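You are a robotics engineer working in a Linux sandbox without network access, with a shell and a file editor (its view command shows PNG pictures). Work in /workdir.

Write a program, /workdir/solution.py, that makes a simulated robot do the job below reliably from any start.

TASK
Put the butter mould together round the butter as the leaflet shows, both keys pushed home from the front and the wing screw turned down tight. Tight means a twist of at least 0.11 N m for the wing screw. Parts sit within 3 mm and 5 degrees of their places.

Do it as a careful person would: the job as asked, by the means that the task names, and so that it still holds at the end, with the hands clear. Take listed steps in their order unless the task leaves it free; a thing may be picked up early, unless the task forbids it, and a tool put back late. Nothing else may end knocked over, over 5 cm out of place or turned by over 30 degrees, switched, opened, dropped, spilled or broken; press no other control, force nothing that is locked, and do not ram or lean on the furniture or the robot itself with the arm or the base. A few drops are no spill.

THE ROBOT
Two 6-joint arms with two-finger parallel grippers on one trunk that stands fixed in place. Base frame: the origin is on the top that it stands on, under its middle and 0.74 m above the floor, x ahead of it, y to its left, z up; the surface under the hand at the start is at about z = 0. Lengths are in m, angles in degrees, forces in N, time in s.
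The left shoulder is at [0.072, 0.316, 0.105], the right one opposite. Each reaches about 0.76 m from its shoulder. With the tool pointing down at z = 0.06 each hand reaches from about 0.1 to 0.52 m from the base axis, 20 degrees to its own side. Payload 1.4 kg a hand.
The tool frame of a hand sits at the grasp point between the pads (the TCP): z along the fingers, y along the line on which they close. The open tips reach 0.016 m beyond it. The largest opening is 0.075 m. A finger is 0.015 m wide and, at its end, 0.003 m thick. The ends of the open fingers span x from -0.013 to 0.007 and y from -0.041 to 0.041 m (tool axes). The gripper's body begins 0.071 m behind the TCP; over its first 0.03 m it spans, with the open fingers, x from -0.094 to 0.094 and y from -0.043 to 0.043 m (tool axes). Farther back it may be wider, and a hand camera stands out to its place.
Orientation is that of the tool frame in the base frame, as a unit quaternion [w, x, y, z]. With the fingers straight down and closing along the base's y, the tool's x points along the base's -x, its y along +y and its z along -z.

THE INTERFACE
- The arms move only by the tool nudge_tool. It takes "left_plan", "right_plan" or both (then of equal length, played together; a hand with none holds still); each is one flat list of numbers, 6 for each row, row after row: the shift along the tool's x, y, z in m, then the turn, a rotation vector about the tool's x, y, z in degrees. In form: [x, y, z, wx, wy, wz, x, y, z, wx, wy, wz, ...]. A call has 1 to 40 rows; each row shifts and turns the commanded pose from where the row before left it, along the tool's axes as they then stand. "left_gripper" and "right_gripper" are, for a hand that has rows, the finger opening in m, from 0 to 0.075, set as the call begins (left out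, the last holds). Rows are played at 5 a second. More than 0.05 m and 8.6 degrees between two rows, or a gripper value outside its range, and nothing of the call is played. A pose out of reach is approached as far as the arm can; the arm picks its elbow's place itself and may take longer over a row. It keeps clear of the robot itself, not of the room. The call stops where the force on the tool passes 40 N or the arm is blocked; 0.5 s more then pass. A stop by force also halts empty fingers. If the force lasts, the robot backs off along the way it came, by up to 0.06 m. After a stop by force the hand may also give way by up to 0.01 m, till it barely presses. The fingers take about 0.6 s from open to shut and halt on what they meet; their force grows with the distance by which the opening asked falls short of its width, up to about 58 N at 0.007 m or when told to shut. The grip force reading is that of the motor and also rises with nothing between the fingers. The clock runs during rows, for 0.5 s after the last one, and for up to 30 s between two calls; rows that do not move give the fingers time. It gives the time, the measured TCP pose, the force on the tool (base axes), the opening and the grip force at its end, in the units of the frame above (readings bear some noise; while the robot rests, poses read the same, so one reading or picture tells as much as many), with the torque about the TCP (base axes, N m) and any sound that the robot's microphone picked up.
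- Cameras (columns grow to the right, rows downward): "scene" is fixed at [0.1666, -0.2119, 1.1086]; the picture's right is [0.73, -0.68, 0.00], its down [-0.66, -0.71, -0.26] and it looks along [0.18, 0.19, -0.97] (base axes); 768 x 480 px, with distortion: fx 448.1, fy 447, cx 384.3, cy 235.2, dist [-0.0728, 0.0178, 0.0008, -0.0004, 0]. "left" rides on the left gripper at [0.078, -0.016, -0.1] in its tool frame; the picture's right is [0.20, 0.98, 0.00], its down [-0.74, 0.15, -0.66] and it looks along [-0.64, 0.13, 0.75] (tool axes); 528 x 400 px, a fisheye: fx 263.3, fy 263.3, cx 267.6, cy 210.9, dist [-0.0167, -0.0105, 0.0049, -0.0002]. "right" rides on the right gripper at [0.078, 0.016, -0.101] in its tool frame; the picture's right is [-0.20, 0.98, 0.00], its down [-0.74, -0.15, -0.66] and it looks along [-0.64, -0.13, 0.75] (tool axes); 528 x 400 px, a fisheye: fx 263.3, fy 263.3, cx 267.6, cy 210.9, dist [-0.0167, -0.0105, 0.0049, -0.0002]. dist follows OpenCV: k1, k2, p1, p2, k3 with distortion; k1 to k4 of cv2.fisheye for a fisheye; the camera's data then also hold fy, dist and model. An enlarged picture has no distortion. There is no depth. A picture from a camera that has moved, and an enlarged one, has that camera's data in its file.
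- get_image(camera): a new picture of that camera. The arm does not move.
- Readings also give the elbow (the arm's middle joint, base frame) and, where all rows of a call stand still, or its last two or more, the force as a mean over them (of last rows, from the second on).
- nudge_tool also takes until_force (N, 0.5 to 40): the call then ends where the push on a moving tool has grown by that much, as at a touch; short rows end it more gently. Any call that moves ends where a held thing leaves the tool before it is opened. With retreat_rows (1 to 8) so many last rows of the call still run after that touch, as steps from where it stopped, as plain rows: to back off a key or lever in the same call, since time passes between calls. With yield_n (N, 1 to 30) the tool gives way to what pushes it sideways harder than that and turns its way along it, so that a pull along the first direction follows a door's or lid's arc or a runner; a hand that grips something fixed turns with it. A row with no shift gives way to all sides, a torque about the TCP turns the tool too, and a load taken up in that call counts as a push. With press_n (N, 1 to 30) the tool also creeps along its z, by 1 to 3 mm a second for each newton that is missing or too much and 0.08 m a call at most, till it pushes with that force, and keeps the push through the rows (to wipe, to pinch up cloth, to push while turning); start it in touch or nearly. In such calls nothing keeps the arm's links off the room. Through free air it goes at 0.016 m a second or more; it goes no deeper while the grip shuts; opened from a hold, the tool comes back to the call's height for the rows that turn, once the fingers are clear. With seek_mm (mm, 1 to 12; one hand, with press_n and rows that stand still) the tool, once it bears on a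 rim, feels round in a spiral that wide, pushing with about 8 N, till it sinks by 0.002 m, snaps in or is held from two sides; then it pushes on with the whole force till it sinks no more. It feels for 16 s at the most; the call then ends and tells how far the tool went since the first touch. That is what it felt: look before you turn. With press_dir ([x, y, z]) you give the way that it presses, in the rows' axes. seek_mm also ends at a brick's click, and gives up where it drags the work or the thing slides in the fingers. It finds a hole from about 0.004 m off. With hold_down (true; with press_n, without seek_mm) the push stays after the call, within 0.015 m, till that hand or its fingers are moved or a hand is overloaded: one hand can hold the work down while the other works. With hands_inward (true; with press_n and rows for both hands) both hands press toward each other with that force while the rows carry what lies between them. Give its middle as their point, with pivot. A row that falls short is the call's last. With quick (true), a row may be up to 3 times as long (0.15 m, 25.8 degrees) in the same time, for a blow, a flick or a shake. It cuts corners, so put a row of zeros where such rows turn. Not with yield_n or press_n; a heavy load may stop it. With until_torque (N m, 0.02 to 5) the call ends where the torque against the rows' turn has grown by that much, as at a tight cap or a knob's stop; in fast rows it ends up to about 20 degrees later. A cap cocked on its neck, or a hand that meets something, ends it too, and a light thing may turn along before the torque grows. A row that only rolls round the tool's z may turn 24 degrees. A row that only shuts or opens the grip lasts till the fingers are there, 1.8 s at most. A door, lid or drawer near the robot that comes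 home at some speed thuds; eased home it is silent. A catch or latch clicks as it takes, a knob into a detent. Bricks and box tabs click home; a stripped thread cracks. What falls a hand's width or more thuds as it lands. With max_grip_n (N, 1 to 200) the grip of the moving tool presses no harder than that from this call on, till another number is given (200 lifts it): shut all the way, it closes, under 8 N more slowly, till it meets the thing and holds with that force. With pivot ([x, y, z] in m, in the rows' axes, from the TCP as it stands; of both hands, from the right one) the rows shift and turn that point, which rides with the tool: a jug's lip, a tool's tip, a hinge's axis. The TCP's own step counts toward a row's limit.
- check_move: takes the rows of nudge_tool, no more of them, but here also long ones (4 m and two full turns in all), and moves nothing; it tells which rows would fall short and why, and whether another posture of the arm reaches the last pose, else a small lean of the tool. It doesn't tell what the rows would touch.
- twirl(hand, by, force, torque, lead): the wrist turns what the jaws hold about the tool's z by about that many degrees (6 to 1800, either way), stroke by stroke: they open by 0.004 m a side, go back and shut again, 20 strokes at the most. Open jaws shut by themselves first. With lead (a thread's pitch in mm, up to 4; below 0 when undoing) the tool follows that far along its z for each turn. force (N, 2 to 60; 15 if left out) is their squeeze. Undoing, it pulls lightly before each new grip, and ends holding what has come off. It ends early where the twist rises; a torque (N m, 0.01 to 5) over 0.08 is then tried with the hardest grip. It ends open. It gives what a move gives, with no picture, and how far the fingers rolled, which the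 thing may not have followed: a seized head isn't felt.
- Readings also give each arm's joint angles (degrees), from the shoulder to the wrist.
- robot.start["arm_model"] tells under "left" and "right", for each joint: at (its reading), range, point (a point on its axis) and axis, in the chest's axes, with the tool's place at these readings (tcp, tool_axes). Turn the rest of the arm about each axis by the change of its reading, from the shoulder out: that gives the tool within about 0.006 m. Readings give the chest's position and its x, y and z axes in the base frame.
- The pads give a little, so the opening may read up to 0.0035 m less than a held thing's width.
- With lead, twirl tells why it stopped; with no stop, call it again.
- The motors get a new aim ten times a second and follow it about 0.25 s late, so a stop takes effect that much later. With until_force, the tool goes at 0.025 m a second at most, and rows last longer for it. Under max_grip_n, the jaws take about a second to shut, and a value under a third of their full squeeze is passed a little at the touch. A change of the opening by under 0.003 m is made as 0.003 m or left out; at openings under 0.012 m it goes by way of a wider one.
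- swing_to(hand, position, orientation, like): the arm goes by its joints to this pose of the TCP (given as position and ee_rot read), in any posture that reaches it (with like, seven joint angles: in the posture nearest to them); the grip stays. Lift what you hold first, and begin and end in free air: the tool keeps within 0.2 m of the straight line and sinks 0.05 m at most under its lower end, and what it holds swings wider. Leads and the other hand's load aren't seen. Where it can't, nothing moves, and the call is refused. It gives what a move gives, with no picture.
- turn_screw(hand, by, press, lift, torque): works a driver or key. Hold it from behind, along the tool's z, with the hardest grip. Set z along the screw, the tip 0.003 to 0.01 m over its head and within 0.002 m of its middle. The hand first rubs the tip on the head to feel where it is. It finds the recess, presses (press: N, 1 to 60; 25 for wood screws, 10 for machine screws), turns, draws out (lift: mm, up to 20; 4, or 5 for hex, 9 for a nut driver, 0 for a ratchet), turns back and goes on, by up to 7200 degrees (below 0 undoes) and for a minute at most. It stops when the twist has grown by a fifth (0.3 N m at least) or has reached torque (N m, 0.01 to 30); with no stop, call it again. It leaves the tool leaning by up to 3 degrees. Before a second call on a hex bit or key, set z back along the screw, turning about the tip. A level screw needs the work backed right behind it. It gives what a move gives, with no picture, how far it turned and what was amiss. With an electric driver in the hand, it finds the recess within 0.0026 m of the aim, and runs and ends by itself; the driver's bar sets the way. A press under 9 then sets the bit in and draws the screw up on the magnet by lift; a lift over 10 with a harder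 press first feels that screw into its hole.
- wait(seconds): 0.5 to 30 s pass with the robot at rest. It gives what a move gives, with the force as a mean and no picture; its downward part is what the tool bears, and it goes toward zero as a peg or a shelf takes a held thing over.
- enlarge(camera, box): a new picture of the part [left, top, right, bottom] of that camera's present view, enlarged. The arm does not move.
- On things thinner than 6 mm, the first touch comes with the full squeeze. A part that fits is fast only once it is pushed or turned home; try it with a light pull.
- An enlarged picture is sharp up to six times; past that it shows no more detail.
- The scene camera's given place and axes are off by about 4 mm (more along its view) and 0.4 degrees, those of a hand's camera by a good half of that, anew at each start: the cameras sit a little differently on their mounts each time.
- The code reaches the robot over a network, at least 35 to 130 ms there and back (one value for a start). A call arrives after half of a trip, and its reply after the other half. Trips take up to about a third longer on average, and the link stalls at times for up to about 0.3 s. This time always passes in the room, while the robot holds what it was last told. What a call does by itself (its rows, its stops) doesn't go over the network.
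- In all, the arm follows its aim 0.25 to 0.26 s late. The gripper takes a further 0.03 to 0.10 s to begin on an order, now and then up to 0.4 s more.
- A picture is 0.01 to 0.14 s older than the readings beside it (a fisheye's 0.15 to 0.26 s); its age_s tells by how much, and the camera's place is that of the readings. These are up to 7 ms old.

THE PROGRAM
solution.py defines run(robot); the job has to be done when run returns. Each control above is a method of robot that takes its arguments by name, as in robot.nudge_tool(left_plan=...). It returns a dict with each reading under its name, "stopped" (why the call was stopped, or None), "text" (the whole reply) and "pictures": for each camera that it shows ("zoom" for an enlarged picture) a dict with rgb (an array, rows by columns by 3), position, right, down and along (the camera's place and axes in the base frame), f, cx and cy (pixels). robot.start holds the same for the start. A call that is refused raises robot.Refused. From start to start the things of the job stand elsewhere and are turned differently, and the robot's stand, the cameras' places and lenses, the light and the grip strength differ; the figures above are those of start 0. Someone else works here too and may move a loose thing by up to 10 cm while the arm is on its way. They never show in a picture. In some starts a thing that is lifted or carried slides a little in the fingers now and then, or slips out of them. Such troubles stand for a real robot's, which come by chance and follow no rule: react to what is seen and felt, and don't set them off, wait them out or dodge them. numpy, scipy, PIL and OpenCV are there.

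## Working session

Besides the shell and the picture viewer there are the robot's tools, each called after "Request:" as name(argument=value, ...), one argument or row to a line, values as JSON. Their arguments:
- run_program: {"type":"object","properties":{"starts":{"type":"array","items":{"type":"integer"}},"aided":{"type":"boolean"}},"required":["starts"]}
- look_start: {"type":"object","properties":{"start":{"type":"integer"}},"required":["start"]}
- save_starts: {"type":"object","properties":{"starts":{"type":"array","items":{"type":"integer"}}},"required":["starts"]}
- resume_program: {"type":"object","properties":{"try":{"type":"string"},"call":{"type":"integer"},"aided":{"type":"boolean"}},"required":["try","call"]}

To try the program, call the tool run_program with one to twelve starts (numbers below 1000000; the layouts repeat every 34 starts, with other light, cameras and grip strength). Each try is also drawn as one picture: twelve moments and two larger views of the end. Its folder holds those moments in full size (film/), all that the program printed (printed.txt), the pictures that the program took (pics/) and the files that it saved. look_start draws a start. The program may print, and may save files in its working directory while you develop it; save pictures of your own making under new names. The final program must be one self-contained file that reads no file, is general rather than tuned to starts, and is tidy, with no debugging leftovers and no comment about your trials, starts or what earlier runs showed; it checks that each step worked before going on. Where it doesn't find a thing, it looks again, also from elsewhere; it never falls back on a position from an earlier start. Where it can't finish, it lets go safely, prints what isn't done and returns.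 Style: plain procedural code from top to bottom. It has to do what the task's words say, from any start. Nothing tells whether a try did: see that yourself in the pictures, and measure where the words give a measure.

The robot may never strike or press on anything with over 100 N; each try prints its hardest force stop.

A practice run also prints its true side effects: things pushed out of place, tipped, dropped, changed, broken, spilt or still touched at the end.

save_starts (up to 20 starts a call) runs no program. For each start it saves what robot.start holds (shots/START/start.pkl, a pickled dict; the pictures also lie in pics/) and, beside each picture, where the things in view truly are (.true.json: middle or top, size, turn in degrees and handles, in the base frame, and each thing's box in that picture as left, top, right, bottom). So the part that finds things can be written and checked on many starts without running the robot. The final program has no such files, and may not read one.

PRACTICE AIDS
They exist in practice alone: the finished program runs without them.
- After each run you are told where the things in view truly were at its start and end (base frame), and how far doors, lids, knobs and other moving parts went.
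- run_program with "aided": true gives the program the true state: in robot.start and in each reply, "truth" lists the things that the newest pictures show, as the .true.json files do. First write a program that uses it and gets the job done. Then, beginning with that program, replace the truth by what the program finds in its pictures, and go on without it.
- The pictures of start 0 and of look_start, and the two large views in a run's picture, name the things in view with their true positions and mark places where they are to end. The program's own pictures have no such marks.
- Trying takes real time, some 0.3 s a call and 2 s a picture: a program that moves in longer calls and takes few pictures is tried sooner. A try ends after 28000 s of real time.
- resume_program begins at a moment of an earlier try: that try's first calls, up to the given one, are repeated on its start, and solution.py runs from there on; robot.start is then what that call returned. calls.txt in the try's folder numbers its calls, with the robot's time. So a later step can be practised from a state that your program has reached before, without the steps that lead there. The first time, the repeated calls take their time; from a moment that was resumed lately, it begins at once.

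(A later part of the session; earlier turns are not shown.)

```bash
cd /workdir && cat s/e_clear.py s/f_arm.py
```

```text
# ---------------------------------------------------------------- keeping clear of things

def row_of(a, b, count, radius):
    return np.c_[np.linspace(a, b, count), np.full(count, radius)] * MM


def gripper_balls(hand, gap):
    """The gripper as balls (x, y, z, radius) in the tool frame."""
    x, y = grid(np.linspace(-85, -2, 6), np.linspace(-34, 34, 5))
    balls = [np.c_[x, y, np.full(30, -78), np.full(30, 11)] * MM, row_of((-44, 0, -110), (-44, 0, -190), 4, 31),
             row_of((0, 0, -113), (70, -15 * SIDE[hand], -113), 5, 10), row_of((86, -18 * SIDE[hand], -108), (92, -18 * SIDE[hand], -114), 2, 17)]
    fin = np.array([(5, 16), (-5, 16), (-17, 3), (-26, -10), (-37, -24), (-50, -37), (-70, -47), (-94, -53), (-94, -68), (-40, -60), (11, -62), (9, -45),
                    (7, -30), (7, -15), (7, 0), (6, 8), (-11, 9), (-21, -4), (-31, -17), (-60, -42), (-82, -50), (-10, -15), (-15, -35)])
    thick = np.interp(fin[:, 1], (-50, -11, 16), (23, 7.2, 2.5))
    for y in (gap / MM / 2 + 0 * thick, gap / MM / 2 + thick):
        balls += [np.c_[fin[:, 0], side * y, fin[:, 1], np.where(fin[:, 1] > 10, -3, 0)] * MM for side in (-1, 1)]
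    return np.vstack(balls)


ARM_BALLS = {1: row_of((0, 0, 130), (0, 0, 264), 3, 45), 2: row_of((0, 0, 60), (245, 0, 60), 6, 42),
             3: np.vstack([row_of((0, 0, 0), (74, 0, 0), 3, 42), row_of((74, 0, 45), (74, 0, 60), 2, 32)])}


def walls_of(pr):
    """Six planes (normal, offset) that enclose a prism."""
    loop = pr['loops'][0]
    if len(loop) != 4:
        loop = rect(*(pr['high'] - pr['low'])[:2], at=(pr['high'] + pr['low'])[:2] / 2)
    normals = unit((np.roll(loop, -1, 0) - loop)[:, ::-1] * (1, -1))
    planes = np.vstack([np.c_[normals, np.zeros(4), -(normals * loop).sum(1)], (0, 0, 1, -pr['high'][2]), (0, 0, -1, pr['low'][2])])
    return np.c_[planes[:, :3] @ pr['R'].T, planes[:, 3]]


WALLS = {kind: np.array([walls_of(pr) for pr in body['prisms']]) for kind, body in SHAPES.items()}
WALLS['butter'] = np.array([walls_of(prism(rect(95, 50), 0, 35.5))])
FIXTURES = np.array([walls_of(prism(rect(200, 110, at=(-50, 0)), 0, 900))] +
                    [walls_of(prism(rect(*size, at=root[:2] / MM), 0, height)) for root in ROOT.values() for size, height in (((80, 80), 140), ((80, 204), 12))])


def obstacles(scene):
    return np.concatenate([FIXTURES] + [WALLS[thing['kind']] @ inv(thing['pose']) for thing in scene])


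def distance(walls, points):
    """How far each point is from the nearest obstacle, up to 8 cm."""
    flat_points = np.float32(points.reshape(-1, 3))
    low, high = flat_points.min(0, initial=9), flat_points.max(0, initial=-9)
    near = (walls[..., :3] @ (low + high) / 2 - np.abs(walls[..., :3]) @ (high - low) / 2 + walls[..., 3]).max(1) < 0.08
    found = np.full(len(flat_points), 0.08, np.float32)
    for planes in np.float32(walls[near]):
        beyond = planes[:, :3] @ flat_points.T + planes[:, 3:]
        found = np.minimum(found, np.minimum(beyond.max(0), 0) + np.sqrt((np.maximum(beyond, 0)**2).sum(0)))
    return found.reshape(points.shape[:-1])


def load_balls(kind, held):
    points = SHAPES[kind]['points']
    points = points[::len(points) // 70 + 1]
    return np.c_[apply(held, points), np.zeros(len(points))]


def arm_walls(hand, q):
    """An arm as an obstacle for the other one."""
    frames = links(hand, q)
    boxes = ((1, rect(90, 90), 0, 310), (2, rect(400, 90, at=(160, 0)), -30, 105), (6, rect(205, 130, at=(5, 0)), -200, 16))
    return np.array([walls_of(prism(*box)) @ inv(frames[k]) for k, *box in boxes])


def clearance(hand, q, balls, walls, floor=0.0):
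    """For each posture, how far the arm and these balls of its tool keep from the obstacles and from this height."""
    frames = links(hand, q)
    points = np.concatenate([apply(frames[6], balls[:, :3])] + [apply(frames[k], b[:, :3]) for k, b in ARM_BALLS.items()], -2)
    radii = np.concatenate([balls[:, 3]] + [b[:, 3] for b in ARM_BALLS.values()])
    spare = np.minimum(distance(walls, points), points[..., 2] - floor) - radii
    upper_arm = apply(inv(frames[1]), points[..., :len(balls), :])
    upper_arm[..., 2] -= np.clip(upper_arm[..., 2], 0, 0.264)
    return np.minimum(spare.min(-1), (norm(upper_arm) - balls[:, 3]).min(-1) - 0.05)


# ---------------------------------------------------------------- grips, and where the parts belong

def grips_at(points, tilts, yaws=(0, 180), leans=(0,)):
    """Poses of the tool in a part's frame: from above, turned, tilted about the closing line (plus: camera up), leaning sideways."""
    i, tilt, yaw, lean = grid(np.arange(len(points)), *(np.array(angles) * DEG for angles in (tilts, yaws, leans)))
    at = np.array(points)[i] * MM
    return turn('z', yaw) @ shift(at[:, 0], 0, at[:, 1]) @ turn('x', lean) @ turn('y', -tilt) @ turn('x', np.pi)


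def part_type(width, opening, force, *ranked):
    """Grips come with a cost. A leaning grip only serves to reach a far part, which then settles square between the fingers."""
    grips = np.concatenate([grips for _, grips in ranked])
    awkward = np.concatenate([np.full(len(grips), cost) for cost, grips in ranked]) + 0.8 * np.arccos(np.clip(-grips[:, 2, 2], -1, 1))
    return dict(width=width * MM, opening=opening * MM, force=force, grips=grips, square=np.abs(grips[:, 2, 1]) < 0.01, awkward=awkward)


TILTS, FEW_TILTS = (0, 8, -8, 16, -16, 25, -25, 35, -35), (0, -18, -35)
PARTS = {
    'pattern': part_type(52, 75, 200, (0, grips_at([(0, 18)], TILTS)), (0.35, grips_at([(35, 20)], (15, 17))), (0.8, grips_at([(0, 20)], FEW_TILTS, leans=(5, -5)))),
    'butter': part_type(50, 72, 5, (0, grips_at([(0, 23)], TILTS)), (0.15, grips_at([(0, 28)], TILTS)), (0.3, grips_at([(9, 32), (13, 31)], (0, -3))),
                        (0.8, grips_at([(0, 28)], FEW_TILTS, leans=(7, -7)))),
    'side': part_type(10, 28, 200, (0, grips_at([(68, 56)], TILTS)), (0.9, grips_at([(0, 68), (12, 68)], TILTS))),
    'end': part_type(10, 28, 200, (0, grips_at([(0, 51)], TILTS)), (0.1, grips_at([(10, 51)], TILTS)), (0.5, grips_at([(0, 58), (10, 58)], TILTS))),
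    'press': part_type(25.8, 46, 200, (0, grips_at([(0, 29)], TILTS, range(0, 360, 45))), (0.3, grips_at([(0, 33)], TILTS, range(0, 360, 45)))),
    'bar': part_type(54, 75, 200, (0, grips_at([(0, 18)], TILTS)), (0.8, grips_at([(0, 22)], FEW_TILTS, leans=(7, -7)))),
    'key': part_type(14, 36, 200, (0, shift(y=-0.025) @ grips_at([(0, 19.5)], (-27, -33, -38), (-90,))), (0, shift(y=-0.018) @ grips_at([(0, 19)], (0, 15, -15, -30), (90, -90))),
                     (0.8, shift(y=-0.018) @ grips_at([(0, 22)], FEW_TILTS, (90, -90), (12, -12)))),
    'screw': part_type(50, 72, 200, (0, grips_at([(0, 36)], TILTS, (90, -90))),
                       (0, shift(z=0.042) @ grips_at([(0, 0)], (72, -72, 82, -82, 93, -93, 105, -105), (90, -90)) @ shift(z=-0.01))),
}


def step(name, kind, place, hover, near, let_go=(-1.5, -1.5), beside=0, bear=0):
    """A part's place on the base, with two stations on the way there and the least and most height at which it is let go (mm).

    A part that hides its place is aimed from beside it; one that slides in level bears down on its way."""
    turns = {'key': [0], 'screw': range(0, 360, 30)}.get(kind, [0, 180])
    return dict(name=name, kind=kind, places=flat(place[0] * MM, place[1] * MM, (place[3] + np.array(turns)) * DEG) @ shift(z=place[2] * MM),
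                hover=np.array(hover) * MM, near=np.array(near) * MM, let_go=np.array(let_go) * MM, beside=beside * MM, bear=bear * MM)


STEPS = (
    step('pattern block', 'pattern', (0, 0, 31.9, 0), (0, 0, 30), (0, 0, 10.5), (-1, 0)),
    step('butter', 'butter', (0, 0, 43.9, 0), (0, 0, 25), (0, 0, 4)),
    step('back side', 'side', (0, 32.03, 23.3, 0), (0, 10, 66), (0, 0, 12), (1, 4.5)),
    step('front side', 'side', (0, -32.03, 23.3, 0), (0, -10, 66), (0, 0, 12), (1, 4.5)),
    step('first end board', 'end', (55.05, 0, 31.9, 90), (0, 0, 72), (0, 0, 59), (3, 16)),
    step('second end board', 'end', (-55.05, 0, 31.9, 90), (0, 0, 72), (0, 0, 59), (3, 16)),
    step('pressing block', 'press', (0, 0, 75.9, 0), (0, 0, 32), (0, 0, 16), (0, 3)),
    step('bridge bar', 'bar', (0, 0, 115.9, 0), (0, 0, 60), (0, 0, 45), (-1, 2), beside=45),
    step('first key', 'key', (100, -0.45, 131.9, 0), (0, -56, 18), (0, -45, 3), (-7, -7), bear=4),
    step('second key', 'key', (-100, -0.45, 131.9, 0), (0, -56, 18), (0, -45, 3), (-7, -7), bear=4),
    step('wing screw', 'screw', (0, 0, 122.5, 0), (0, 0, 28), (0, 0, 13.5), (-2, -2)),
)


# ---------------------------------------------------------------- moving an arm

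ROBOT = {}
ARMS = {hand: dict(offset=np.zeros(6), usual=np.zeros(6), sag=np.zeros(6), pull=np.zeros(6), load=None) for hand in SIDE}
THINGS = []
FRICTION = np.array([0.25, 0.7, 0.6, 0.6, 0.45, 0.45]) * DEG
PARKED = np.array([25, -30, 10, 80, 0, 0]) * DEG
UP = np.array([0, 0, 1.0])


class Trouble(Exception):
    """A step did not go as meant; the caller looks again and tries anew."""


def own_side(hand, q):
    return q * (SIDE[hand], 1, 1, 1, SIDE[hand], SIDE[hand])


def tool_as_read(reply, hand):
    w, x, y, z = reply[hand + '_ee_rot']
    T = shift(*reply[hand + '_position'])
    T[:3, :3] = Rotation.from_quat([x, y, z, w]).as_matrix()
    return T


def camera_as_read(picture):
    T = shift(*picture['position'])
    T[:3, :3] = Rotation.from_matrix(np.c_[picture['right'], picture['down'], picture['along']]).as_matrix()
    return T


def take_readings(reply):
    for hand, arm in ARMS.items():
        arm.update(q=joints_for(hand, tool_as_read(reply, hand)) + arm['offset'], gap=reply[hand + '_finger_gap'])
    return reply


def begin(robot):
    ROBOT['robot'] = robot
    take_readings(robot.start)
    for hand, arm in ARMS.items():
        T = tool_as_read(robot.start, hand)
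        mount = inv(T) @ camera_as_read(robot.start['pictures'][hand])
        arm.update(command=T, aim=arm['q'], given_mount=mount, mount=mount)


def tool(hand):
    return forward(hand, ARMS[hand]['q'])


def room(hand, q):
    """How far a posture is from a stretched arm and from the ends of the joints' ranges, which hold for the angles as read."""
    return np.fmin(leeway(q - ARMS[hand]['offset']), (q[..., 2] + 60 * DEG) / 3)


def set_offset(hand, offset):
    """Sets by how much the joints truly differ from their readings."""
    arm = ARMS[hand]
    arm.update(q=arm['q'] + offset - arm['offset'], aim=arm['aim'] + offset - arm['offset'], offset=offset)


def regain(hand):
    """After a stop the commanded pose is unknown: sets it to where the arm is."""
    arm = ARMS[hand]
    T = forward(hand, np.clip(arm['q'] - arm['offset'], LOW + 0.3 * DEG, HIGH - 0.3 * DEG))
    x, y, z, w = Rotation.from_matrix(T[:3, :3]).as_quat()
    try:
        take_readings(ROBOT['robot'].swing_to(hand=hand, position=T[:3, 3].tolist(), orientation=[float(w), float(x), float(y), float(z)]))
    except ROBOT['robot'].Refused:
        pass
    arm.update(command=T, aim=joints_for(hand, T) + arm['offset'], sag=np.zeros(6), pull=np.zeros(6))


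def play(hand, path, opening=None, **options):
    """Sends the arm through these postures, a row each, leading every joint by its friction."""
    arm, rows = ARMS[hand], []
    for q in path:
        arm['pull'] = np.clip(arm['pull'] + (q - arm['aim']) / (0.1 * DEG), -1, 1)
        T = forward(hand, np.clip(q - arm['offset'] + arm['sag'] + arm['pull'] * FRICTION, LOW + 0.3 * DEG, HIGH - 0.3 * DEG))
        step = step_of(inv(arm['command']) @ T)
        for left in range(int(max(norm(step[:3]) / 0.049, norm(step[3:]) / (8.5 * DEG))) + 1, 0, -1):
            step = step_of(inv(arm['command']) @ T) / left
            arm['command'] = arm['command'] @ shift(*step[:3]) @ screw_motion(np.r_[0, 0, 0, step[3:]])
            rows.append(np.r_[step[:3], step[3:] / DEG])
        arm['aim'] = q
    if opening is not None:
        options[hand + '_gripper'] = float(opening)
    for first in range(0, len(rows), 40):
        reply = take_readings(ROBOT['robot'].nudge_tool(**{hand + '_plan': np.ravel(rows[first:first + 40]).tolist()}, **options))
        fault = reply['stopped'] or next((key for key in reply if 'out of reach' in key), None)
        if fault:
            regain(hand)
            raise Trouble(f'the {hand} arm stopped: {fault}')
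    return reply


def paced(hand, postures, speed=0.2):
    """Rows along the joint path through these postures, at about this speed of the tool (m/s)."""
    dense = np.vstack([np.linspace(a, b, 20, endpoint=False) for a, b in zip(postures, postures[1:])] + [postures[-1]])
    T = forward(hand, dense)
    steps = inv(T[:-1]) @ T[1:]
    length = np.r_[0, np.cumsum(np.maximum(norm(steps[:, :3, 3]), 0.33 * Rotation.from_matrix(steps[:, :3, :3]).magnitude()) + 1e-9)]
    at = np.linspace(0, length[-1], int(length[-1] / (0.2 * speed)) + 2)[1:]
    return list(np.array([np.interp(at, length, joint) for joint in dense.T]).T)


def upright_enough(hand, T):
    """The postures for these poses, with the tool leaning outward where the wrist cannot bend or the arm cannot reach far enough."""
    at = T[..., None, :3, 3]
    about = shift(*np.moveaxis(at, -1, 0)) @ turn('z', np.arctan2(at[..., 1] - ROOT[hand][1], at[..., 0] - ROOT[hand][0]))
    q = joints_for(hand, about @ turn('y', -np.arange(0, 50, 0.5) * DEG) @ inv(about) @ T[..., None, :, :])
    fine = (q[..., 3] - ARMS[hand]['offset'][3] < HIGH[3] - 1.2 * DEG) & (q[..., 2] > -62 * DEG)
    if not fine.any(-1).all():
        raise Trouble(f'a pose is beyond the {hand} arm')
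    return np.take_along_axis(q, fine.argmax(-1)[..., None, None], -2)[..., 0, :]


def slide(hand, goal, speed=0.04):
    """Takes the tool to a pose on the straight way."""
    T = forward(hand, ARMS[hand]['aim'])
    way = step_of(inv(T) @ goal)
    poses = np.array([T @ shift(*way[:3] * share) @ screw_motion(np.r_[0, 0, 0, way[3:] * share]) for share in np.linspace(0, 1, 7)])
    play(hand, paced(hand, upright_enough(hand, poses), speed))


def move_by(hand, shifts, speed=0.06):
    slide(hand, shift(*shifts) @ forward(hand, ARMS[hand]['aim']), speed)


def easing(hand, q, away):
    """The last rows into a posture: every joint comes the same way each time, so it stops alike each time."""
    T = forward(hand, q)
    twists = joint_twists(hand, q)
    sideways = np.sign((twists[:3] - skew(T[:3, 3]) @ twists[3:]).T @ away + 1e-3)
    rates = np.nan_to_num(joints_for(hand, shift(*unit(away) * 0.004) @ T) - q) / DEG
    back = np.where(np.abs(rates) > 0.15, np.sign(rates), sideways) * (0.6, 1, 1, 1, 0.7, 0.7)
    return [q + back * share * DEG for share in (1, 1, 0.65, 0.35, 0.15, 0.05, 0)]


def arrive(hand, q, away, way=(), opening=None):
    """Goes along the way and eases into the posture."""
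    last = easing(hand, q, np.array(away, float))
    play(hand, paced(hand, [ARMS[hand]['aim'], *way, last[0]]) + last[1:], opening)


def trim(hand, most=2 * DEG):
    """What the joints now fall short of their aim is made up from the next move on."""
    arm = ARMS[hand]
    arm['sag'] = np.clip(arm['sag'] + 0.6 * (arm['aim'] - arm['q']), -most, most)


def set_fingers(hand, opening, force=200):
    play(hand, [ARMS[hand]['aim']], opening, max_grip_n=force)


def balls_of(hand, gap=None):
    arm = ARMS[hand]
    balls = gripper_balls(hand, arm['gap'] if gap is None else gap)
    return np.vstack([balls, load_balls(arm['load']['kind'], arm['held'])]) if arm['load'] else balls


def standing(*but):
    """The things that are in no hand, without these."""
    skipped = [id(thing) for thing in but] + [id(arm['load']) for arm in ARMS.values()]
    return [thing for thing in THINGS if id(thing) not in skipped]


def route(hand, goal, gap=None):
    """Postures between the present one and the goal that keep the arm and its load clear."""
    start, balls, rng = ARMS[hand]['aim'], balls_of(hand, gap), np.random.default_rng(1)
    walls = np.concatenate([obstacles(standing()), arm_walls(OTHER[hand], ARMS[OTHER[hand]]['q'])])
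    ends = np.array([start, goal])
    at_ends, places = clearance(hand, ends, balls, walls), forward(hand, ends)[:, :3, 3]
    lifts = np.array([0, -0.6, -1, 0.3, 0, 0]) * rng.uniform(0, 40 * DEG, (240, 2, 1))
    scatter = rng.normal(size=(240, 2, 6)) * np.linspace(0, 25 * DEG, 240)[:, None, None] * (0.6, 0.8, 0.8, 1, 1, 1)
    vias = np.clip(ends + lifts + scatter, LOW + 6 * DEG, HIGH - 4 * DEG)
    ways = [ends] + sorted((np.vstack([start, via, goal]) for via in vias), key=lambda way: np.abs(np.diff(way, axis=0)).max(1).sum())
    for margin in (0.03, 0.012):
        for way in ways:
            q = np.array(paced(hand, way, 0.07))
            frames = links(hand, q)
            need = np.minimum(margin, (at_ends - 2 * MM + 6 * margin * norm(frames[6][:, None, :3, 3] - places)).min(1))
            if norm(frames[4][:, :2, 3] - ROOT[hand][:2]).min() > 0.07 and all(np.all(clearance(hand, q[k::3], balls, walls) > need[k::3]) for k in range(min(3, len(q)))):
                return list(way[1:-1])
    raise Trouble(f'no clear way for the {hand} arm')


def travel(hand, q, away=None, opening=None):
    """Takes the arm to a posture by a clear way; with away, it eases in from that side."""
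    set_offset(hand, ARMS[hand]['usual'])
    way = route(hand, q, None if opening is None else max(opening, ARMS[hand]['gap']))
    ARMS[hand]['sag'] = np.zeros(6)
    if away is None:
        play(hand, paced(hand, [ARMS[hand]['aim'], *way, q]), opening)
    else:
        arrive(hand, q, away, way, opening)


def park(hand):
    if np.abs(ARMS[hand]['aim'] - own_side(hand, PARKED)).max() > 10 * DEG:
        travel(hand, own_side(hand, PARKED))
```

```bash
cd /workdir && cat s/g_survey.py s/h_look.py s/i_plan.py
```

```text
# ---------------------------------------------------------------- surveying the table, and learning how far the readings are off

SURVEY = np.array([(20, -20, 5, 80, -20, 95), (-25, -20, -5, 84, 0, 0), (-5, 5, -10, 75, 30, -90), (20, -10, -5, 82, 5, -105)]) * DEG
OFFSET_SPREAD = np.array([2, 1, 1, 1.5, 3.5, 3.5]) * DEG
LYING_SCREW = turn('x', 105 * DEG)
ATTITUDES = {'screw': (UPRIGHT, LYING_SCREW)}


def picture(hand):
    arm = ARMS[hand]
    view = dict(ROBOT['robot'].get_image(camera=hand)['pictures'][hand])
    arm['q'] = joints_for(hand, camera_as_read(view) @ inv(arm['given_mount'])) + arm['offset']
    if arm['load']:
        arm['load']['pose'] = tool(hand) @ arm['held']
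    return dict(view, hand=hand, read=arm['q'] - arm['offset'], mount=arm['mount'], pose=tool(hand) @ arm['mount'], gripper=gripper_prisms(arm['gap']))


def enlarged(view, points):
    """A sharper picture of the part of this one that holds these points."""
    uv = np.clip(pixels(view, points), 30, np.array(view['rgb'].shape[1::-1]) - 30)
    box = np.r_[uv.min(0) - 25, uv.max(0) + 25].astype(int).tolist()
    zoom = ROBOT['robot'].enlarge(camera=view['hand'], box=box)['pictures']['zoom']
    return dict(zoom, whole=view, **{key: view[key] for key in ('hand', 'read', 'mount', 'pose', 'gripper')})


def measure_mount(hand):
    """Finds from the open fingers, seen against the table, how the camera sits on the hand."""
    arm, view = ARMS[hand], picture(hand)
    fingers = [dict(kind='finger', pose=tool(hand) @ np.diag((1, side, 1, 1)) @ shift(y=arm['gap'] / 2)) for side in (-1, 1)]
    views = [view] + [enlarged(view, apply(finger['pose'], FINGER['points'])) for finger in fingers]
    for each in views:
        del each['gripper']
    fit(views[:1], fingers, [], [together(views, freedom(tool(hand), (3, 3, 3), (0, 0, 0)))], (9, 5, 3), (2, 1))
    fit(views, fingers, [], [together(views, freedom(tool(hand), (2, 2, 2), (0.2, 0.2, 0.2)))], tolerances=(2, 1, 0.6))
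    if min(finger['match'] for finger in fingers) > 0.6:
        arm['mount'] = inv(tool(hand)) @ view['pose']


def wobble(view, size=1.0):
    """How far a hand's camera may be from where the corrected readings put it."""
    return freedom(view['pose'] @ shift(z=-0.05), [1.5 * size] * 3, [0.5 * size] * 3)


def survey_pictures():
    views = []
    for hand in SIDE:
        park(OTHER[hand])
        for q in own_side(hand, SURVEY):
            travel(hand, q, opening=0.075)
            views.append(picture(hand))
    return views


def set_offsets(views, offsets):
    for hand, arm in ARMS.items():
        arm['usual'] = offsets[hand]
        set_offset(hand, offsets[hand])
    for view in views:
        view.update(mount=ARMS[view['hand']]['mount'], pose=forward(view['hand'], view['read'] + offsets[view['hand']]) @ ARMS[view['hand']]['mount'])


def rough_offsets(views):
    """The joints' offsets that make the sightings of the larger things agree from picture to picture."""
    kinds, sightings = ('base', 'full rack', 'bar', 'butter', 'pattern', 'press'), []
    for view in views:
        scene = []
        for k, kind in enumerate(kinds):
            thing = find(kind, [view], scene, count=3, lean=3.0)
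            if thing and thing['match'] > 0.72 and thing['colour'] > 0.45:
                scene.append(thing)
                sightings.append((view, k, apply(inv(view['pose']), middle_of(thing)), middle_of(thing)))
    heights = [SHAPES[kind]['high'][2] / 2 for kind in kinds]
    places = [np.median([at[:2] for _, j, _, at in sightings if j == k] or [(0.3, 0)], 0) for k in range(len(kinds))]

    def misses(x):
        offsets, out = dict(zip(SIDE, x[:12].reshape(2, 6) * OFFSET_SPREAD)), [0.7 * x[:12], 0.1 * x[12:]]
        for view, k, seen, _ in sightings:
            eye = forward(view['hand'], view['read'] + offsets[view['hand']]) @ view['mount']
            expected = apply(inv(eye), np.r_[places[k] + 0.01 * x[12 + 2 * k:14 + 2 * k], heights[k]])
            out += [(unit(expected) - unit(seen)) / (0.8 * DEG), [np.log(norm(expected) / norm(seen)) / 0.04]]
        return np.concatenate(out)

    x = least_squares(misses, np.zeros(12 + 2 * len(kinds)), loss='soft_l1', max_nfev=25).x
    return dict(zip(SIDE, x[:12].reshape(2, 6) * OFFSET_SPREAD))


def adjust(views, scene):
    """Fits the joints' offsets and the things' places to all the pictures at once."""
    joints = [[(view, joint_twists(hand, view['read'] + ARMS[hand]['offset']) * OFFSET_SPREAD / 2.5) for view in views if view['hand'] == hand] for hand in SIDE]
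    doubts = joints + [[(view, wobble(view))] for view in views] + [[(thing, sliding(thing, 10, 4))] for thing in scene]
    x = fit(views, [thing for thing in scene if thing['kind'] != 'leaflet'], scene, doubts, tolerances=(5, 3, 1.5, 0.8))
    fitted = [view['pose'] for view in views]
    set_offsets(views, {hand: ARMS[hand]['offset'] + change * OFFSET_SPREAD / 2.5 for hand, change in zip(SIDE, x)})
    for view, pose in zip(views, fitted):
        view['pose'] = pose


def lettering(views, base):
    """How much darker the base's top is where FRONT should stand than at the opposite edge."""
    x, y = grid(np.linspace(-44, 44, 45), np.linspace(-65, -57, 5))
    points, middle, contrast = np.c_[x, y, np.full(len(x), 31.9)] * MM, np.abs(x) < 21, []
    for side in (1, -1):
        at = apply(base['pose'], points * (side, side, 1))
        seen = [lookup(tone(view)[..., 1], pixels(view, at)) for view in views if in_sight(view, at + (0, 0, MM), standing()).mean() > 0.95]
        contrast.append(np.mean([light[~middle].mean() - light[middle].mean() for light in seen]) if seen else 0.04)
    return contrast[0] - contrast[1]


def of_kind(kind):
    return [thing for thing in THINGS if thing['kind'] == kind]


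def take_in(thing, views):
    """Notes a thing that the pictures show, and what goes with it."""
    if not any(other is thing for other in THINGS):
        THINGS.append(thing)
    if thing['kind'] == 'base' and lettering(views, thing) < 0:
        thing['pose'] = thing['pose'] @ turn('z', np.pi)
    if thing['kind'] == 'butter':
        THINGS.append(spot('slab', views, THINGS, near=np.r_[thing['pose'][:2, 3], 0.08]) or dict(kind='slab', pose=level(thing['pose'])))
    if thing['kind'] == 'full rack':
        thing['kind'] = 'rack'
        THINGS.extend(dict(kind=kind, pose=thing['pose'] @ shift(0, y * MM, 5 * MM), on=thing) for kind, y, _ in RACK_SLOTS)
        screw = dict(kind='screw', pose=thing['pose'] @ shift(0, 0.0807, 0.005), on=thing)
        fit(clearest(views, screw, THINGS, 3), [screw], THINGS + [screw], [[(screw, sliding(screw, 1.5, 4))]], (5, 3), (2, 1.2))
        if screw['match'] > 0.55:
            THINGS.append(screw)


def survey():
    """Looks over the table with both hands and notes the things on it."""
    THINGS.clear()
    for hand in SIDE:
        move_by(hand, max(0.01, 0.23 - tool(hand)[2, 3]) * UP, 0.15)
    for hand in SIDE:
        park(hand)
        measure_mount(hand)
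    views = survey_pictures()
    set_offsets(views, rough_offsets(views))
    THINGS.append(chart_table(views))
    for kind in ('base', 'full rack', 'bar', 'butter', 'pattern', 'press'):
        THINGS.extend(filter(None, [spot(kind, views, THINGS)]))
    adjust(views, THINGS)
    THINGS[0] = chart_table(views)
    for thing in THINGS[1:]:
        take_in(thing, views)
    for kind in ('key', 'key') if of_kind('screw') else ('screw', 'key', 'key'):
        THINGS.extend(filter(None, [spot(kind, views, THINGS, ATTITUDES.get(kind, (UPRIGHT,)))]))


# ---------------------------------------------------------------- looking from close by

JOINT_PLAY = np.array([0.7, 0.6, 0.6, 0.7, 1.0, 1.0]) * DEG


def group_of(thing):
    """The carrier that a thing stands on, or the thing itself, and all that stands on it."""
    root = thing.get('on', thing)
    return [root] + [other for other in THINGS if other.get('on') is root]


def own_freedom(thing, shifts, turns):
    return [(thing, freedom(thing['pose'] @ shift(*SHAPES[thing['kind']]['body'].mean(0)), shifts, turns))]


def in_fingers(hand, size):
    """The ways in which the load can slide and swivel between the pads; a round boss can also spin."""
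    load = ARMS[hand]['load']
    spin = freedom(load['pose'], (0, 0, 0), (0, 0, 3 * size * (load['kind'] == 'press')))
    return [(load, np.c_[freedom(tool(hand), (3 * size, 0, 3 * size), (0, 3 * size, 0)), spin])]


def find_load(hand, view):
    """Follows the load in the fingers, and searches for it if it has slid."""
    load = ARMS[hand]['load']
    load['pose'], usual = tool(hand) @ ARMS[hand]['seat'], load['match']
    start, found = load['pose'], []
    for size, drop in ((0.5, 0), (1.5, 0), (1.5, 0.008), (1.5, 0.016)):
        load['pose'] = shift(z=-drop) @ start
        fit([view], [load], THINGS, [in_fingers(hand, size)], (9, 5, 3) if size > 1 else (), (2, 1.2, 0.8))
        found.append((load['match'] + 0.04 * (size < 1) - 2 * drop, load['pose']))
        if size < 1 and load['match'] > usual - 0.04:
            break
    load['pose'] = max(found, key=lambda pair: pair[0])[1]


def look(hand, subject=None, rough=False, loose=0.0):
    """Fits a picture: the arm's true posture, where the subject stands, and how the load sits in the fingers.

    With rough, the subject may be a good way off; loose tells how far it may be from its place on its carrier."""
    arm, views = ARMS[hand], [picture(hand)]
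    load = [arm['load']] if arm['load'] else []
    group = group_of(subject) if subject else []
    fitted = group[:1] + [thing for thing in group[1:] if thing is subject]
    offset, lift = arm['offset'], 0.1 if subject and subject['kind'] == 'butter' else 1

    def doubts(size):
        joints = together(views + load, joint_twists(hand, arm['q']) * JOINT_PLAY)
        own = [own_freedom(subject, loose * np.array((1, 1, 0.6 * lift)), loose * np.array((0.8 * lift, 0.8 * lift, 0.8)))] if loose else []
        return [joints] + ([together(group, sliding(group[0], 3 * size, 1.5 * size))] if group else []) + own

    close_up = (load or [subject])[0]
    if rough and fitted and not load:
        offset = offset + JOINT_PLAY * fit(views, fitted, THINGS, doubts(2.5), (13, 9, 5, 3), (2.5, 1.5))[0]
    corners = apply(close_up['pose'], SHAPES[close_up['kind']]['corners'])
    views.append(enlarged(views[0], np.vstack([corners, corners - 0.012 * UP])))
    in_hand, askew = [], freedom(tool(hand), (0, 0.3, 0), (0.3, 0, 0.3))
    if load:
        find_load(hand, views[1])
        if rough and fitted:
            offset = offset + JOINT_PLAY * fit(views[:1], fitted, THINGS, doubts(2.5), (13, 9, 5, 3), (2.5, 1.5))[0]
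        load[0]['leash'], in_hand = 1.0, [in_fingers(hand, 0.2), [(load[0], askew)]]
    x = fit(views, fitted + load, THINGS, doubts(1) + in_hand, tolerances=(4, 2, 1, 0.6))
    set_offset(hand, offset + JOINT_PLAY * x[0])
    if load:
        del load[0]['leash']
        from_tool = views[0]['mount'] @ inv(views[0]['pose'])
        arm.update(held=from_tool @ load[0]['pose'], seat=from_tool @ screw_motion(-askew @ x[-1]) @ load[0]['pose'])
        load[0]['pose'] = tool(hand) @ arm['held']
    return views


def misplacement(kind, pose, goal):
    """How far each corner of a thing is from where it should be, in the goal's axes."""
    low, high = SHAPES[kind]['low'], SHAPES[kind]['high']
    corners = np.transpose(grid(*zip(low, high)))
    return apply(inv(goal) @ pose, corners) - corners


# ---------------------------------------------------------------- choosing hands, grips and spots on the table

def joint_room(hand, stations):
    """The least room that the joints have at the stations (first axis) of each way of the tool."""
    return room(hand, joints_for(hand, np.array(stations))).min(0)


def merits(hand, stations, balls, walls, least=2.5 * DEG):
    """How good each way of the tool is at its stations; below zero where it cannot be used."""
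    spare = joint_room(hand, stations)
    merit, usable = np.full(spare.shape, -1.0), spare > least
    if usable.any():
        clear = clearance(hand, joints_for(hand, np.array(stations)[:, usable]), balls, walls).min(0)
        merit[usable] = np.where(clear > 2.5 * MM, 1 + np.minimum(clear / (8 * MM), 1) + np.minimum(spare[usable] / (8 * DEG), 1), -1)
    return merit


def taking_stations(T):
    return [T, shift(z=0.02) @ T]


def placing_stations(mould, task, grips):
    return [mould @ (shift(*way) @ task['places'][:, None] @ grips) for way in (max(task['let_go'][1], 0) * UP, task['near'])]


def releasing_balls(hand, kind):
    return np.vstack([gripper_balls(hand, PARTS[kind]['width'] + extra) for extra in (0, 0.007)])


def taking_merits(hand, part, pose):
    kind = part['kind']
    walls = obstacles(standing(part) + [dict(kind=kind, pose=pose)])
    return merits(hand, taking_stations(pose @ PARTS[kind]['grips']), gripper_balls(hand, PARTS[kind]['opening']), walls)


def placing_merits(hand, part, base, task, grips):
    """For each way round that the part may lie in its place, and each grip, how well the hand can put it there."""
    return merits(hand, placing_stations(base['pose'], task, grips), releasing_balls(hand, part['kind']), obstacles(standing(part)), 1.5 * DEG)


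def onward_merits(part, base, task):
    """For each hand and grip, how well it can put the part in its place."""
    kind = PARTS[part['kind']]
    return np.where(kind['square'], [placing_merits(hand, part, base, task, kind['grips']).max(0) for hand in SIDE], -1)


def chart_of(things):
    return distance(obstacles(things)[len(FIXTURES):], CELLS + 3 * MM * UP)


def free_chart(things):
    """How far each spot of the table is from these things, the robot and the table's edge."""
    return np.minimum(distance(obstacles(things), CELLS + 3 * MM * UP), TABLE['inland'] - 0.02)


def free_spots(part, keep_out):
    """Poses where the part can be set down for a while, and how welcome each is; butter stays on its slab or the pattern block if it can."""
    x, y, yaw = grid(np.arange(0.16, 0.55, 0.025), np.arange(-0.45, 0.5, 0.025), np.arange(0, 360, 30) * DEG)
    half = (SHAPES[part['kind']]['high'] - SHAPES[part['kind']]['low'])[:2] / 2
    points = apply(flat(x, y, yaw), np.c_[np.transpose(grid(np.linspace(-1, 1, 7), (-1, 0, 1))) * half, np.zeros(21)])
    free = on_map(free_chart(standing(part) + keep_out), points).min(1)
    poses, welcome = (flat(x, y, yaw) @ resting(part['kind'], LYING_SCREW if part['kind'] == 'screw' else UPRIGHT))[free > 0.03], 6 * free[free > 0.03]
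    if part['kind'] == 'butter':
        along, yaw = grid((-0.03, 0, 0.03), np.arange(0, 180, 15) * DEG)
        clean = [slab['pose'] @ flat(along, 0, yaw) @ shift(z=0.005) for slab in of_kind('slab')]
        clean += [block['pose'] @ flat(0, 0, yaw[:12]) @ shift(z=0.012) for block in of_kind('pattern') if 'on' in block]
        poses = np.concatenate([shift(z=-0.005) @ poses] + clean)
        welcome = np.r_[welcome - 5, np.zeros(len(poses) - len(welcome))]
    return poses, welcome


def choose_grip(part, onward):
    """The hand and the grip with which the part can go straight to its place, or None."""
    kind = PARTS[part['kind']]
    take = np.array([taking_merits(hand, part, part['pose']) for hand in SIDE])
    worth = np.where(np.minimum(take, onward) > 0, take / 2 + onward - kind['awkward'], -9)
    hand, grip = np.unravel_index(worth.argmax(), worth.shape)
    return (list(SIDE)[hand], kind['grips'][grip]) if worth.max() > -9 else None


def spot_for_load(hand):
    """A free spot where the hand can set its load down with the grip it has."""
    part = ARMS[hand]['load']
    poses, welcome = free_spots(part, [])
    merit = merits(hand, taking_stations(poses @ inv(ARMS[hand]['held'])), releasing_balls(hand, part['kind']), obstacles(standing()))
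    if merit.max(initial=-1) < 0:
        raise Trouble(f"there is no free spot for the {part['kind']}")
    return poses[np.where(merit > 0, merit + welcome - norm(poses[:, :2, 3] - tool(hand)[:2, 3]), -99).argmax()]


def choose_relay(part, onward, keep_out=()):
    """A hand, a grip and a free spot from which the part gets to its place in one more move, else in two."""
    kind = PARTS[part['kind']]
    poses, welcome = free_spots(part, list(keep_out))
    take = np.array([taking_merits(hand, part, part['pose']) for hand in SIDE])
    spare = np.minimum(np.stack([joint_room(hand, taking_stations(poses[:, None] @ kind['grips'])) for hand in SIDE], 1) / (8 * DEG), 1.3)
    first, last = np.where(take > 0, spare, -1).max((1, 2)), np.where(onward > 0, spare, -1).max((1, 2))
    between = np.minimum(spare, np.minimum(spare, (last + np.minimum(welcome, 0))[:, None, None]).max(0, initial=-1)).max((1, 2))
    worth = np.minimum(first, np.maximum(last, 0.2 * between)) + welcome - 0.5 * norm(poses[:, :2, 3] - part['pose'][:2, 3])
    moved = np.abs(poses - part['pose']).max((1, 2)) > 0.02
    options = []
    for k in [k for k in np.argsort(-worth) if first[k] > 0.4 and moved[k] and max(last[k], between[k]) > 0.4][:30]:
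        there = np.array([taking_merits(hand, part, poses[k]) for hand in SIDE])
        both = np.where(np.minimum(take, there) > 0, np.minimum(take, there) - kind['awkward'], -9)
        hand, grip = np.unravel_index(both.argmax(), both.shape)
        if both.max() > -9:
            options.append((worth[k] + both.max() + 2 * np.where(onward > 0, there, 0).max(), list(SIDE)[hand], kind['grips'][grip], poses[k]))
    if not options:
        raise Trouble(f"no hand can take the {part['kind']} to a free spot")
    return max(options, key=lambda option: option[0])[1:]


# ---------------------------------------------------------------- choosing where the base stands, and its way there

POST_GRIPS = np.array([flat(x, 0, quarter * np.pi / 2) @ shift(z=0.098) @ turn('x', np.pi) for x in (-0.1, 0.1) for quarter in range(4)])
FOOTPRINT = np.transpose(grid(np.linspace(-0.123, 0.123, 11), np.linspace(-0.069, 0.069, 7), [0.0]))


def done(task):
    return any(thing.get('task') == task['name'] for thing in THINGS)


def unplaced(kind):
    return [part for part in of_kind(kind) if 'task' not in part]


def mould_at(pose, task):
    """The mould as it stands when this step begins."""
    earlier = STEPS[:[other is task for other in STEPS].index(True)]
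    return [dict(kind='base', pose=pose)] + [dict(kind=other['kind'], pose=pose @ other['places'][0]) for other in earlier]


def fitting_grips(hand, task):
    """Which grips keep the gripper clear of the mould at this step."""
    walls = obstacles(mould_at(UPRIGHT, task))[len(FIXTURES):]
    balls, T = releasing_balls(hand, task['kind']), np.array(placing_stations(UPRIGHT, task, PARTS[task['kind']]['grips']))[:, 0]
    return PARTS[task['kind']]['square'] & ((distance(walls, apply(T, balls[:, :3])) - balls[:, 3]).min((0, 2)) > 3 * MM)


def turning_poses(hand, mould, angles):
    """Poses of the upright tool over the screw, turned by these angles from the middle of the wrist's range."""
    x, y = mould[..., 0, 3], mould[..., 1, 3]
    return flat(x, y, np.arctan2(ROOT[hand][1] - y, ROOT[hand][0] - x) + angles) @ shift(z=0.154) @ turn('x', np.pi)


def turning_room(hand, mould):
    return joint_room(hand, [turning_poses(hand, mould, angle * DEG) for angle in range(-90, 91, 45)])


def tightness(spare):
    return np.where(spare > 2.8 * DEG, (np.maximum(8 - spare / DEG, 0) / 4)**2, np.inf)


def site_costs(poses):
    """How awkward the work would be with the base at each of these poses; infinite where a step could not be done."""
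    cost = tightness(np.maximum(*(turning_room(hand, poses) for hand in SIDE)))
    for task in [task for task in STEPS[-2::-1] + STEPS[-1:] if not done(task)]:
        kind, alive = task['kind'], np.flatnonzero(cost < 30)
        best = np.full(len(poses), np.inf)
        for hand in SIDE:
            fitting = fitting_grips(hand, task)
            direct = np.mean([taking_merits(hand, part, part['pose'])[fitting] > 0 for part in unplaced(kind)] or [fitting[fitting]], 0)
            for chunk in np.array_split(alive, len(alive) // 300 + 1):
                q = joints_for(hand, np.array(placing_stations(poses[chunk, None, None], task, PARTS[kind]['grips'][fitting])))
                spare = room(hand, q).min(0)
                if kind in ('pattern', 'butter'):
                    wrist = apply(inv(poses[chunk, None, None]) @ links(hand, np.nan_to_num(q[0]))[3], ARM_BALLS[3][:, :3])
                    spare[(distance(WALLS['base'], wrist) - ARM_BALLS[3][:, 3]).min(-1) < 5 * MM] = -1
                each = tightness(spare).min(1) + PARTS[kind]['awkward'][fitting] + 0.6 * (1 - direct)
                best[chunk] = np.minimum(best[chunk], each.min(1, initial=np.inf))
        cost += best
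    return cost


def workable(pose, task):
    """Whether a whole arm keeps clear at this step, with the base at this pose."""
    stations = placing_stations(pose, task, PARTS[task['kind']]['grips'][PARTS[task['kind']]['square']])
    return any(merits(hand, stations, releasing_balls(hand, task['kind']), obstacles(mould_at(pose, task)), 2.8 * DEG).max() > 0 for hand in SIDE)


def loose_parts():
    return [thing for thing in standing() if thing['kind'] in PARTS and thing['kind'] != 'butter' and 'on' not in thing]


def plan_base(base):
    """The way of the base to a good site, as a list of (pose, number of the hand and grip that moves it there)."""
    at = base['pose'][:2, 3]
    steps = [np.arange(np.ceil((low - v) / 0.02), (high - v) / 0.02) for v, low, high in zip(at, (0.17, -0.36), (0.58, 0.44))] + [np.arange(36)]
    i, j, k = grid(*steps)
    poses = flat(at[0] + 0.02 * i, at[1] + 0.02 * j, yaw_of(base['pose']) + 10 * DEG * k)
    start, loose = np.argmin(np.abs(i) + np.abs(j) + k), loose_parts()
    covered = apply(poses, FOOTPRINT)
    fixed = on_map(free_chart(standing(*group_of(base), *loose)), covered).min(1)
    free = np.array([on_map(chart_of([part]), covered).min(1) for part in loose]).reshape(-1, len(poses))
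    open_poses = np.flatnonzero(fixed >= min(0.012, fixed[start]))
    usable = np.zeros((16, len(poses)), bool)
    usable[:, open_poses] = np.concatenate([joint_room(hand, [poses[open_poses] @ POST_GRIPS[:, None]]) > 5 * DEG for hand in SIDE])
    toll = 0.05 + 0.4 * np.clip(1 - fixed / 0.03, 0, 1) + 0.4 * np.clip(1 - free / 0.025, 0, 1).sum(0)
    number = np.arange(len(poses)).reshape([len(axis) for axis in steps])
    edges = []
    for move in np.transpose(grid(*[(-1, 0, 1)] * 3)):
        to = np.roll(number, -move, (0, 1, 2)).ravel()
        grip, pose = np.nonzero(usable & usable[:, to] & (np.abs(i[to] - i) + np.abs(j[to] - j) < 3))
        edges.append((grip * len(poses) + pose, grip * len(poses) + to[pose], toll[to[pose]] * norm(move)))
    grip, pose = np.nonzero(usable)
    for ends in ((grip * len(poses) + pose, 16 * len(poses) + pose), (16 * len(poses) + pose, grip * len(poses) + pose)):
        edges.append(ends + (np.full(len(pose), 0.5),))
    a, b, weight = np.concatenate(edges, 1)
    graph = coo_matrix((weight, (a.astype(int), b.astype(int))), (17 * len(poses),) * 2).tocsr()
    far, before = dijkstra(graph, indices=16 * len(poses) + start, return_predecessors=True)
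    total = far[-len(poses):] + 3 * np.clip(1 - fixed / 0.05, 0, 1) + 2 * np.clip(1 - free / 0.06, 0, 1).sum(0)
    total[np.isfinite(total)] += site_costs(poses[np.isfinite(total)])
    sites = (k for k in np.argsort(total)[:200] if np.isfinite(total[k]) and all(done(task) or workable(poses[k], task) for task in STEPS))
    site = next(sites, None)
    if site is None:
        raise Trouble('there is no site where the base can be worked on')
    node, way = 16 * len(poses) + site, []
    while before[node] >= 0:
        if node < 16 * len(poses):
            way.insert(0, (poses[node % len(poses)], node // len(poses)))
        node = before[node]
    return way


def in_the_way(base, way):
    """A loose part that the base would touch on this way, or put out of the hands' reach."""
    poses, at = np.array([pose for pose, _ in way]), base['pose']
    for part in loose_parts():
        base['pose'] = poses[-1]
        shut_in = max(taking_merits(hand, part, part['pose']).max() for hand in SIDE) < 0
        base['pose'] = at
        if shut_in or on_map(chart_of([part]), apply(poses, FOOTPRINT)).min() < 0.012:
            if max(taking_merits(hand, part, part['pose']).max() for hand in SIDE) > 0:
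                return part
```

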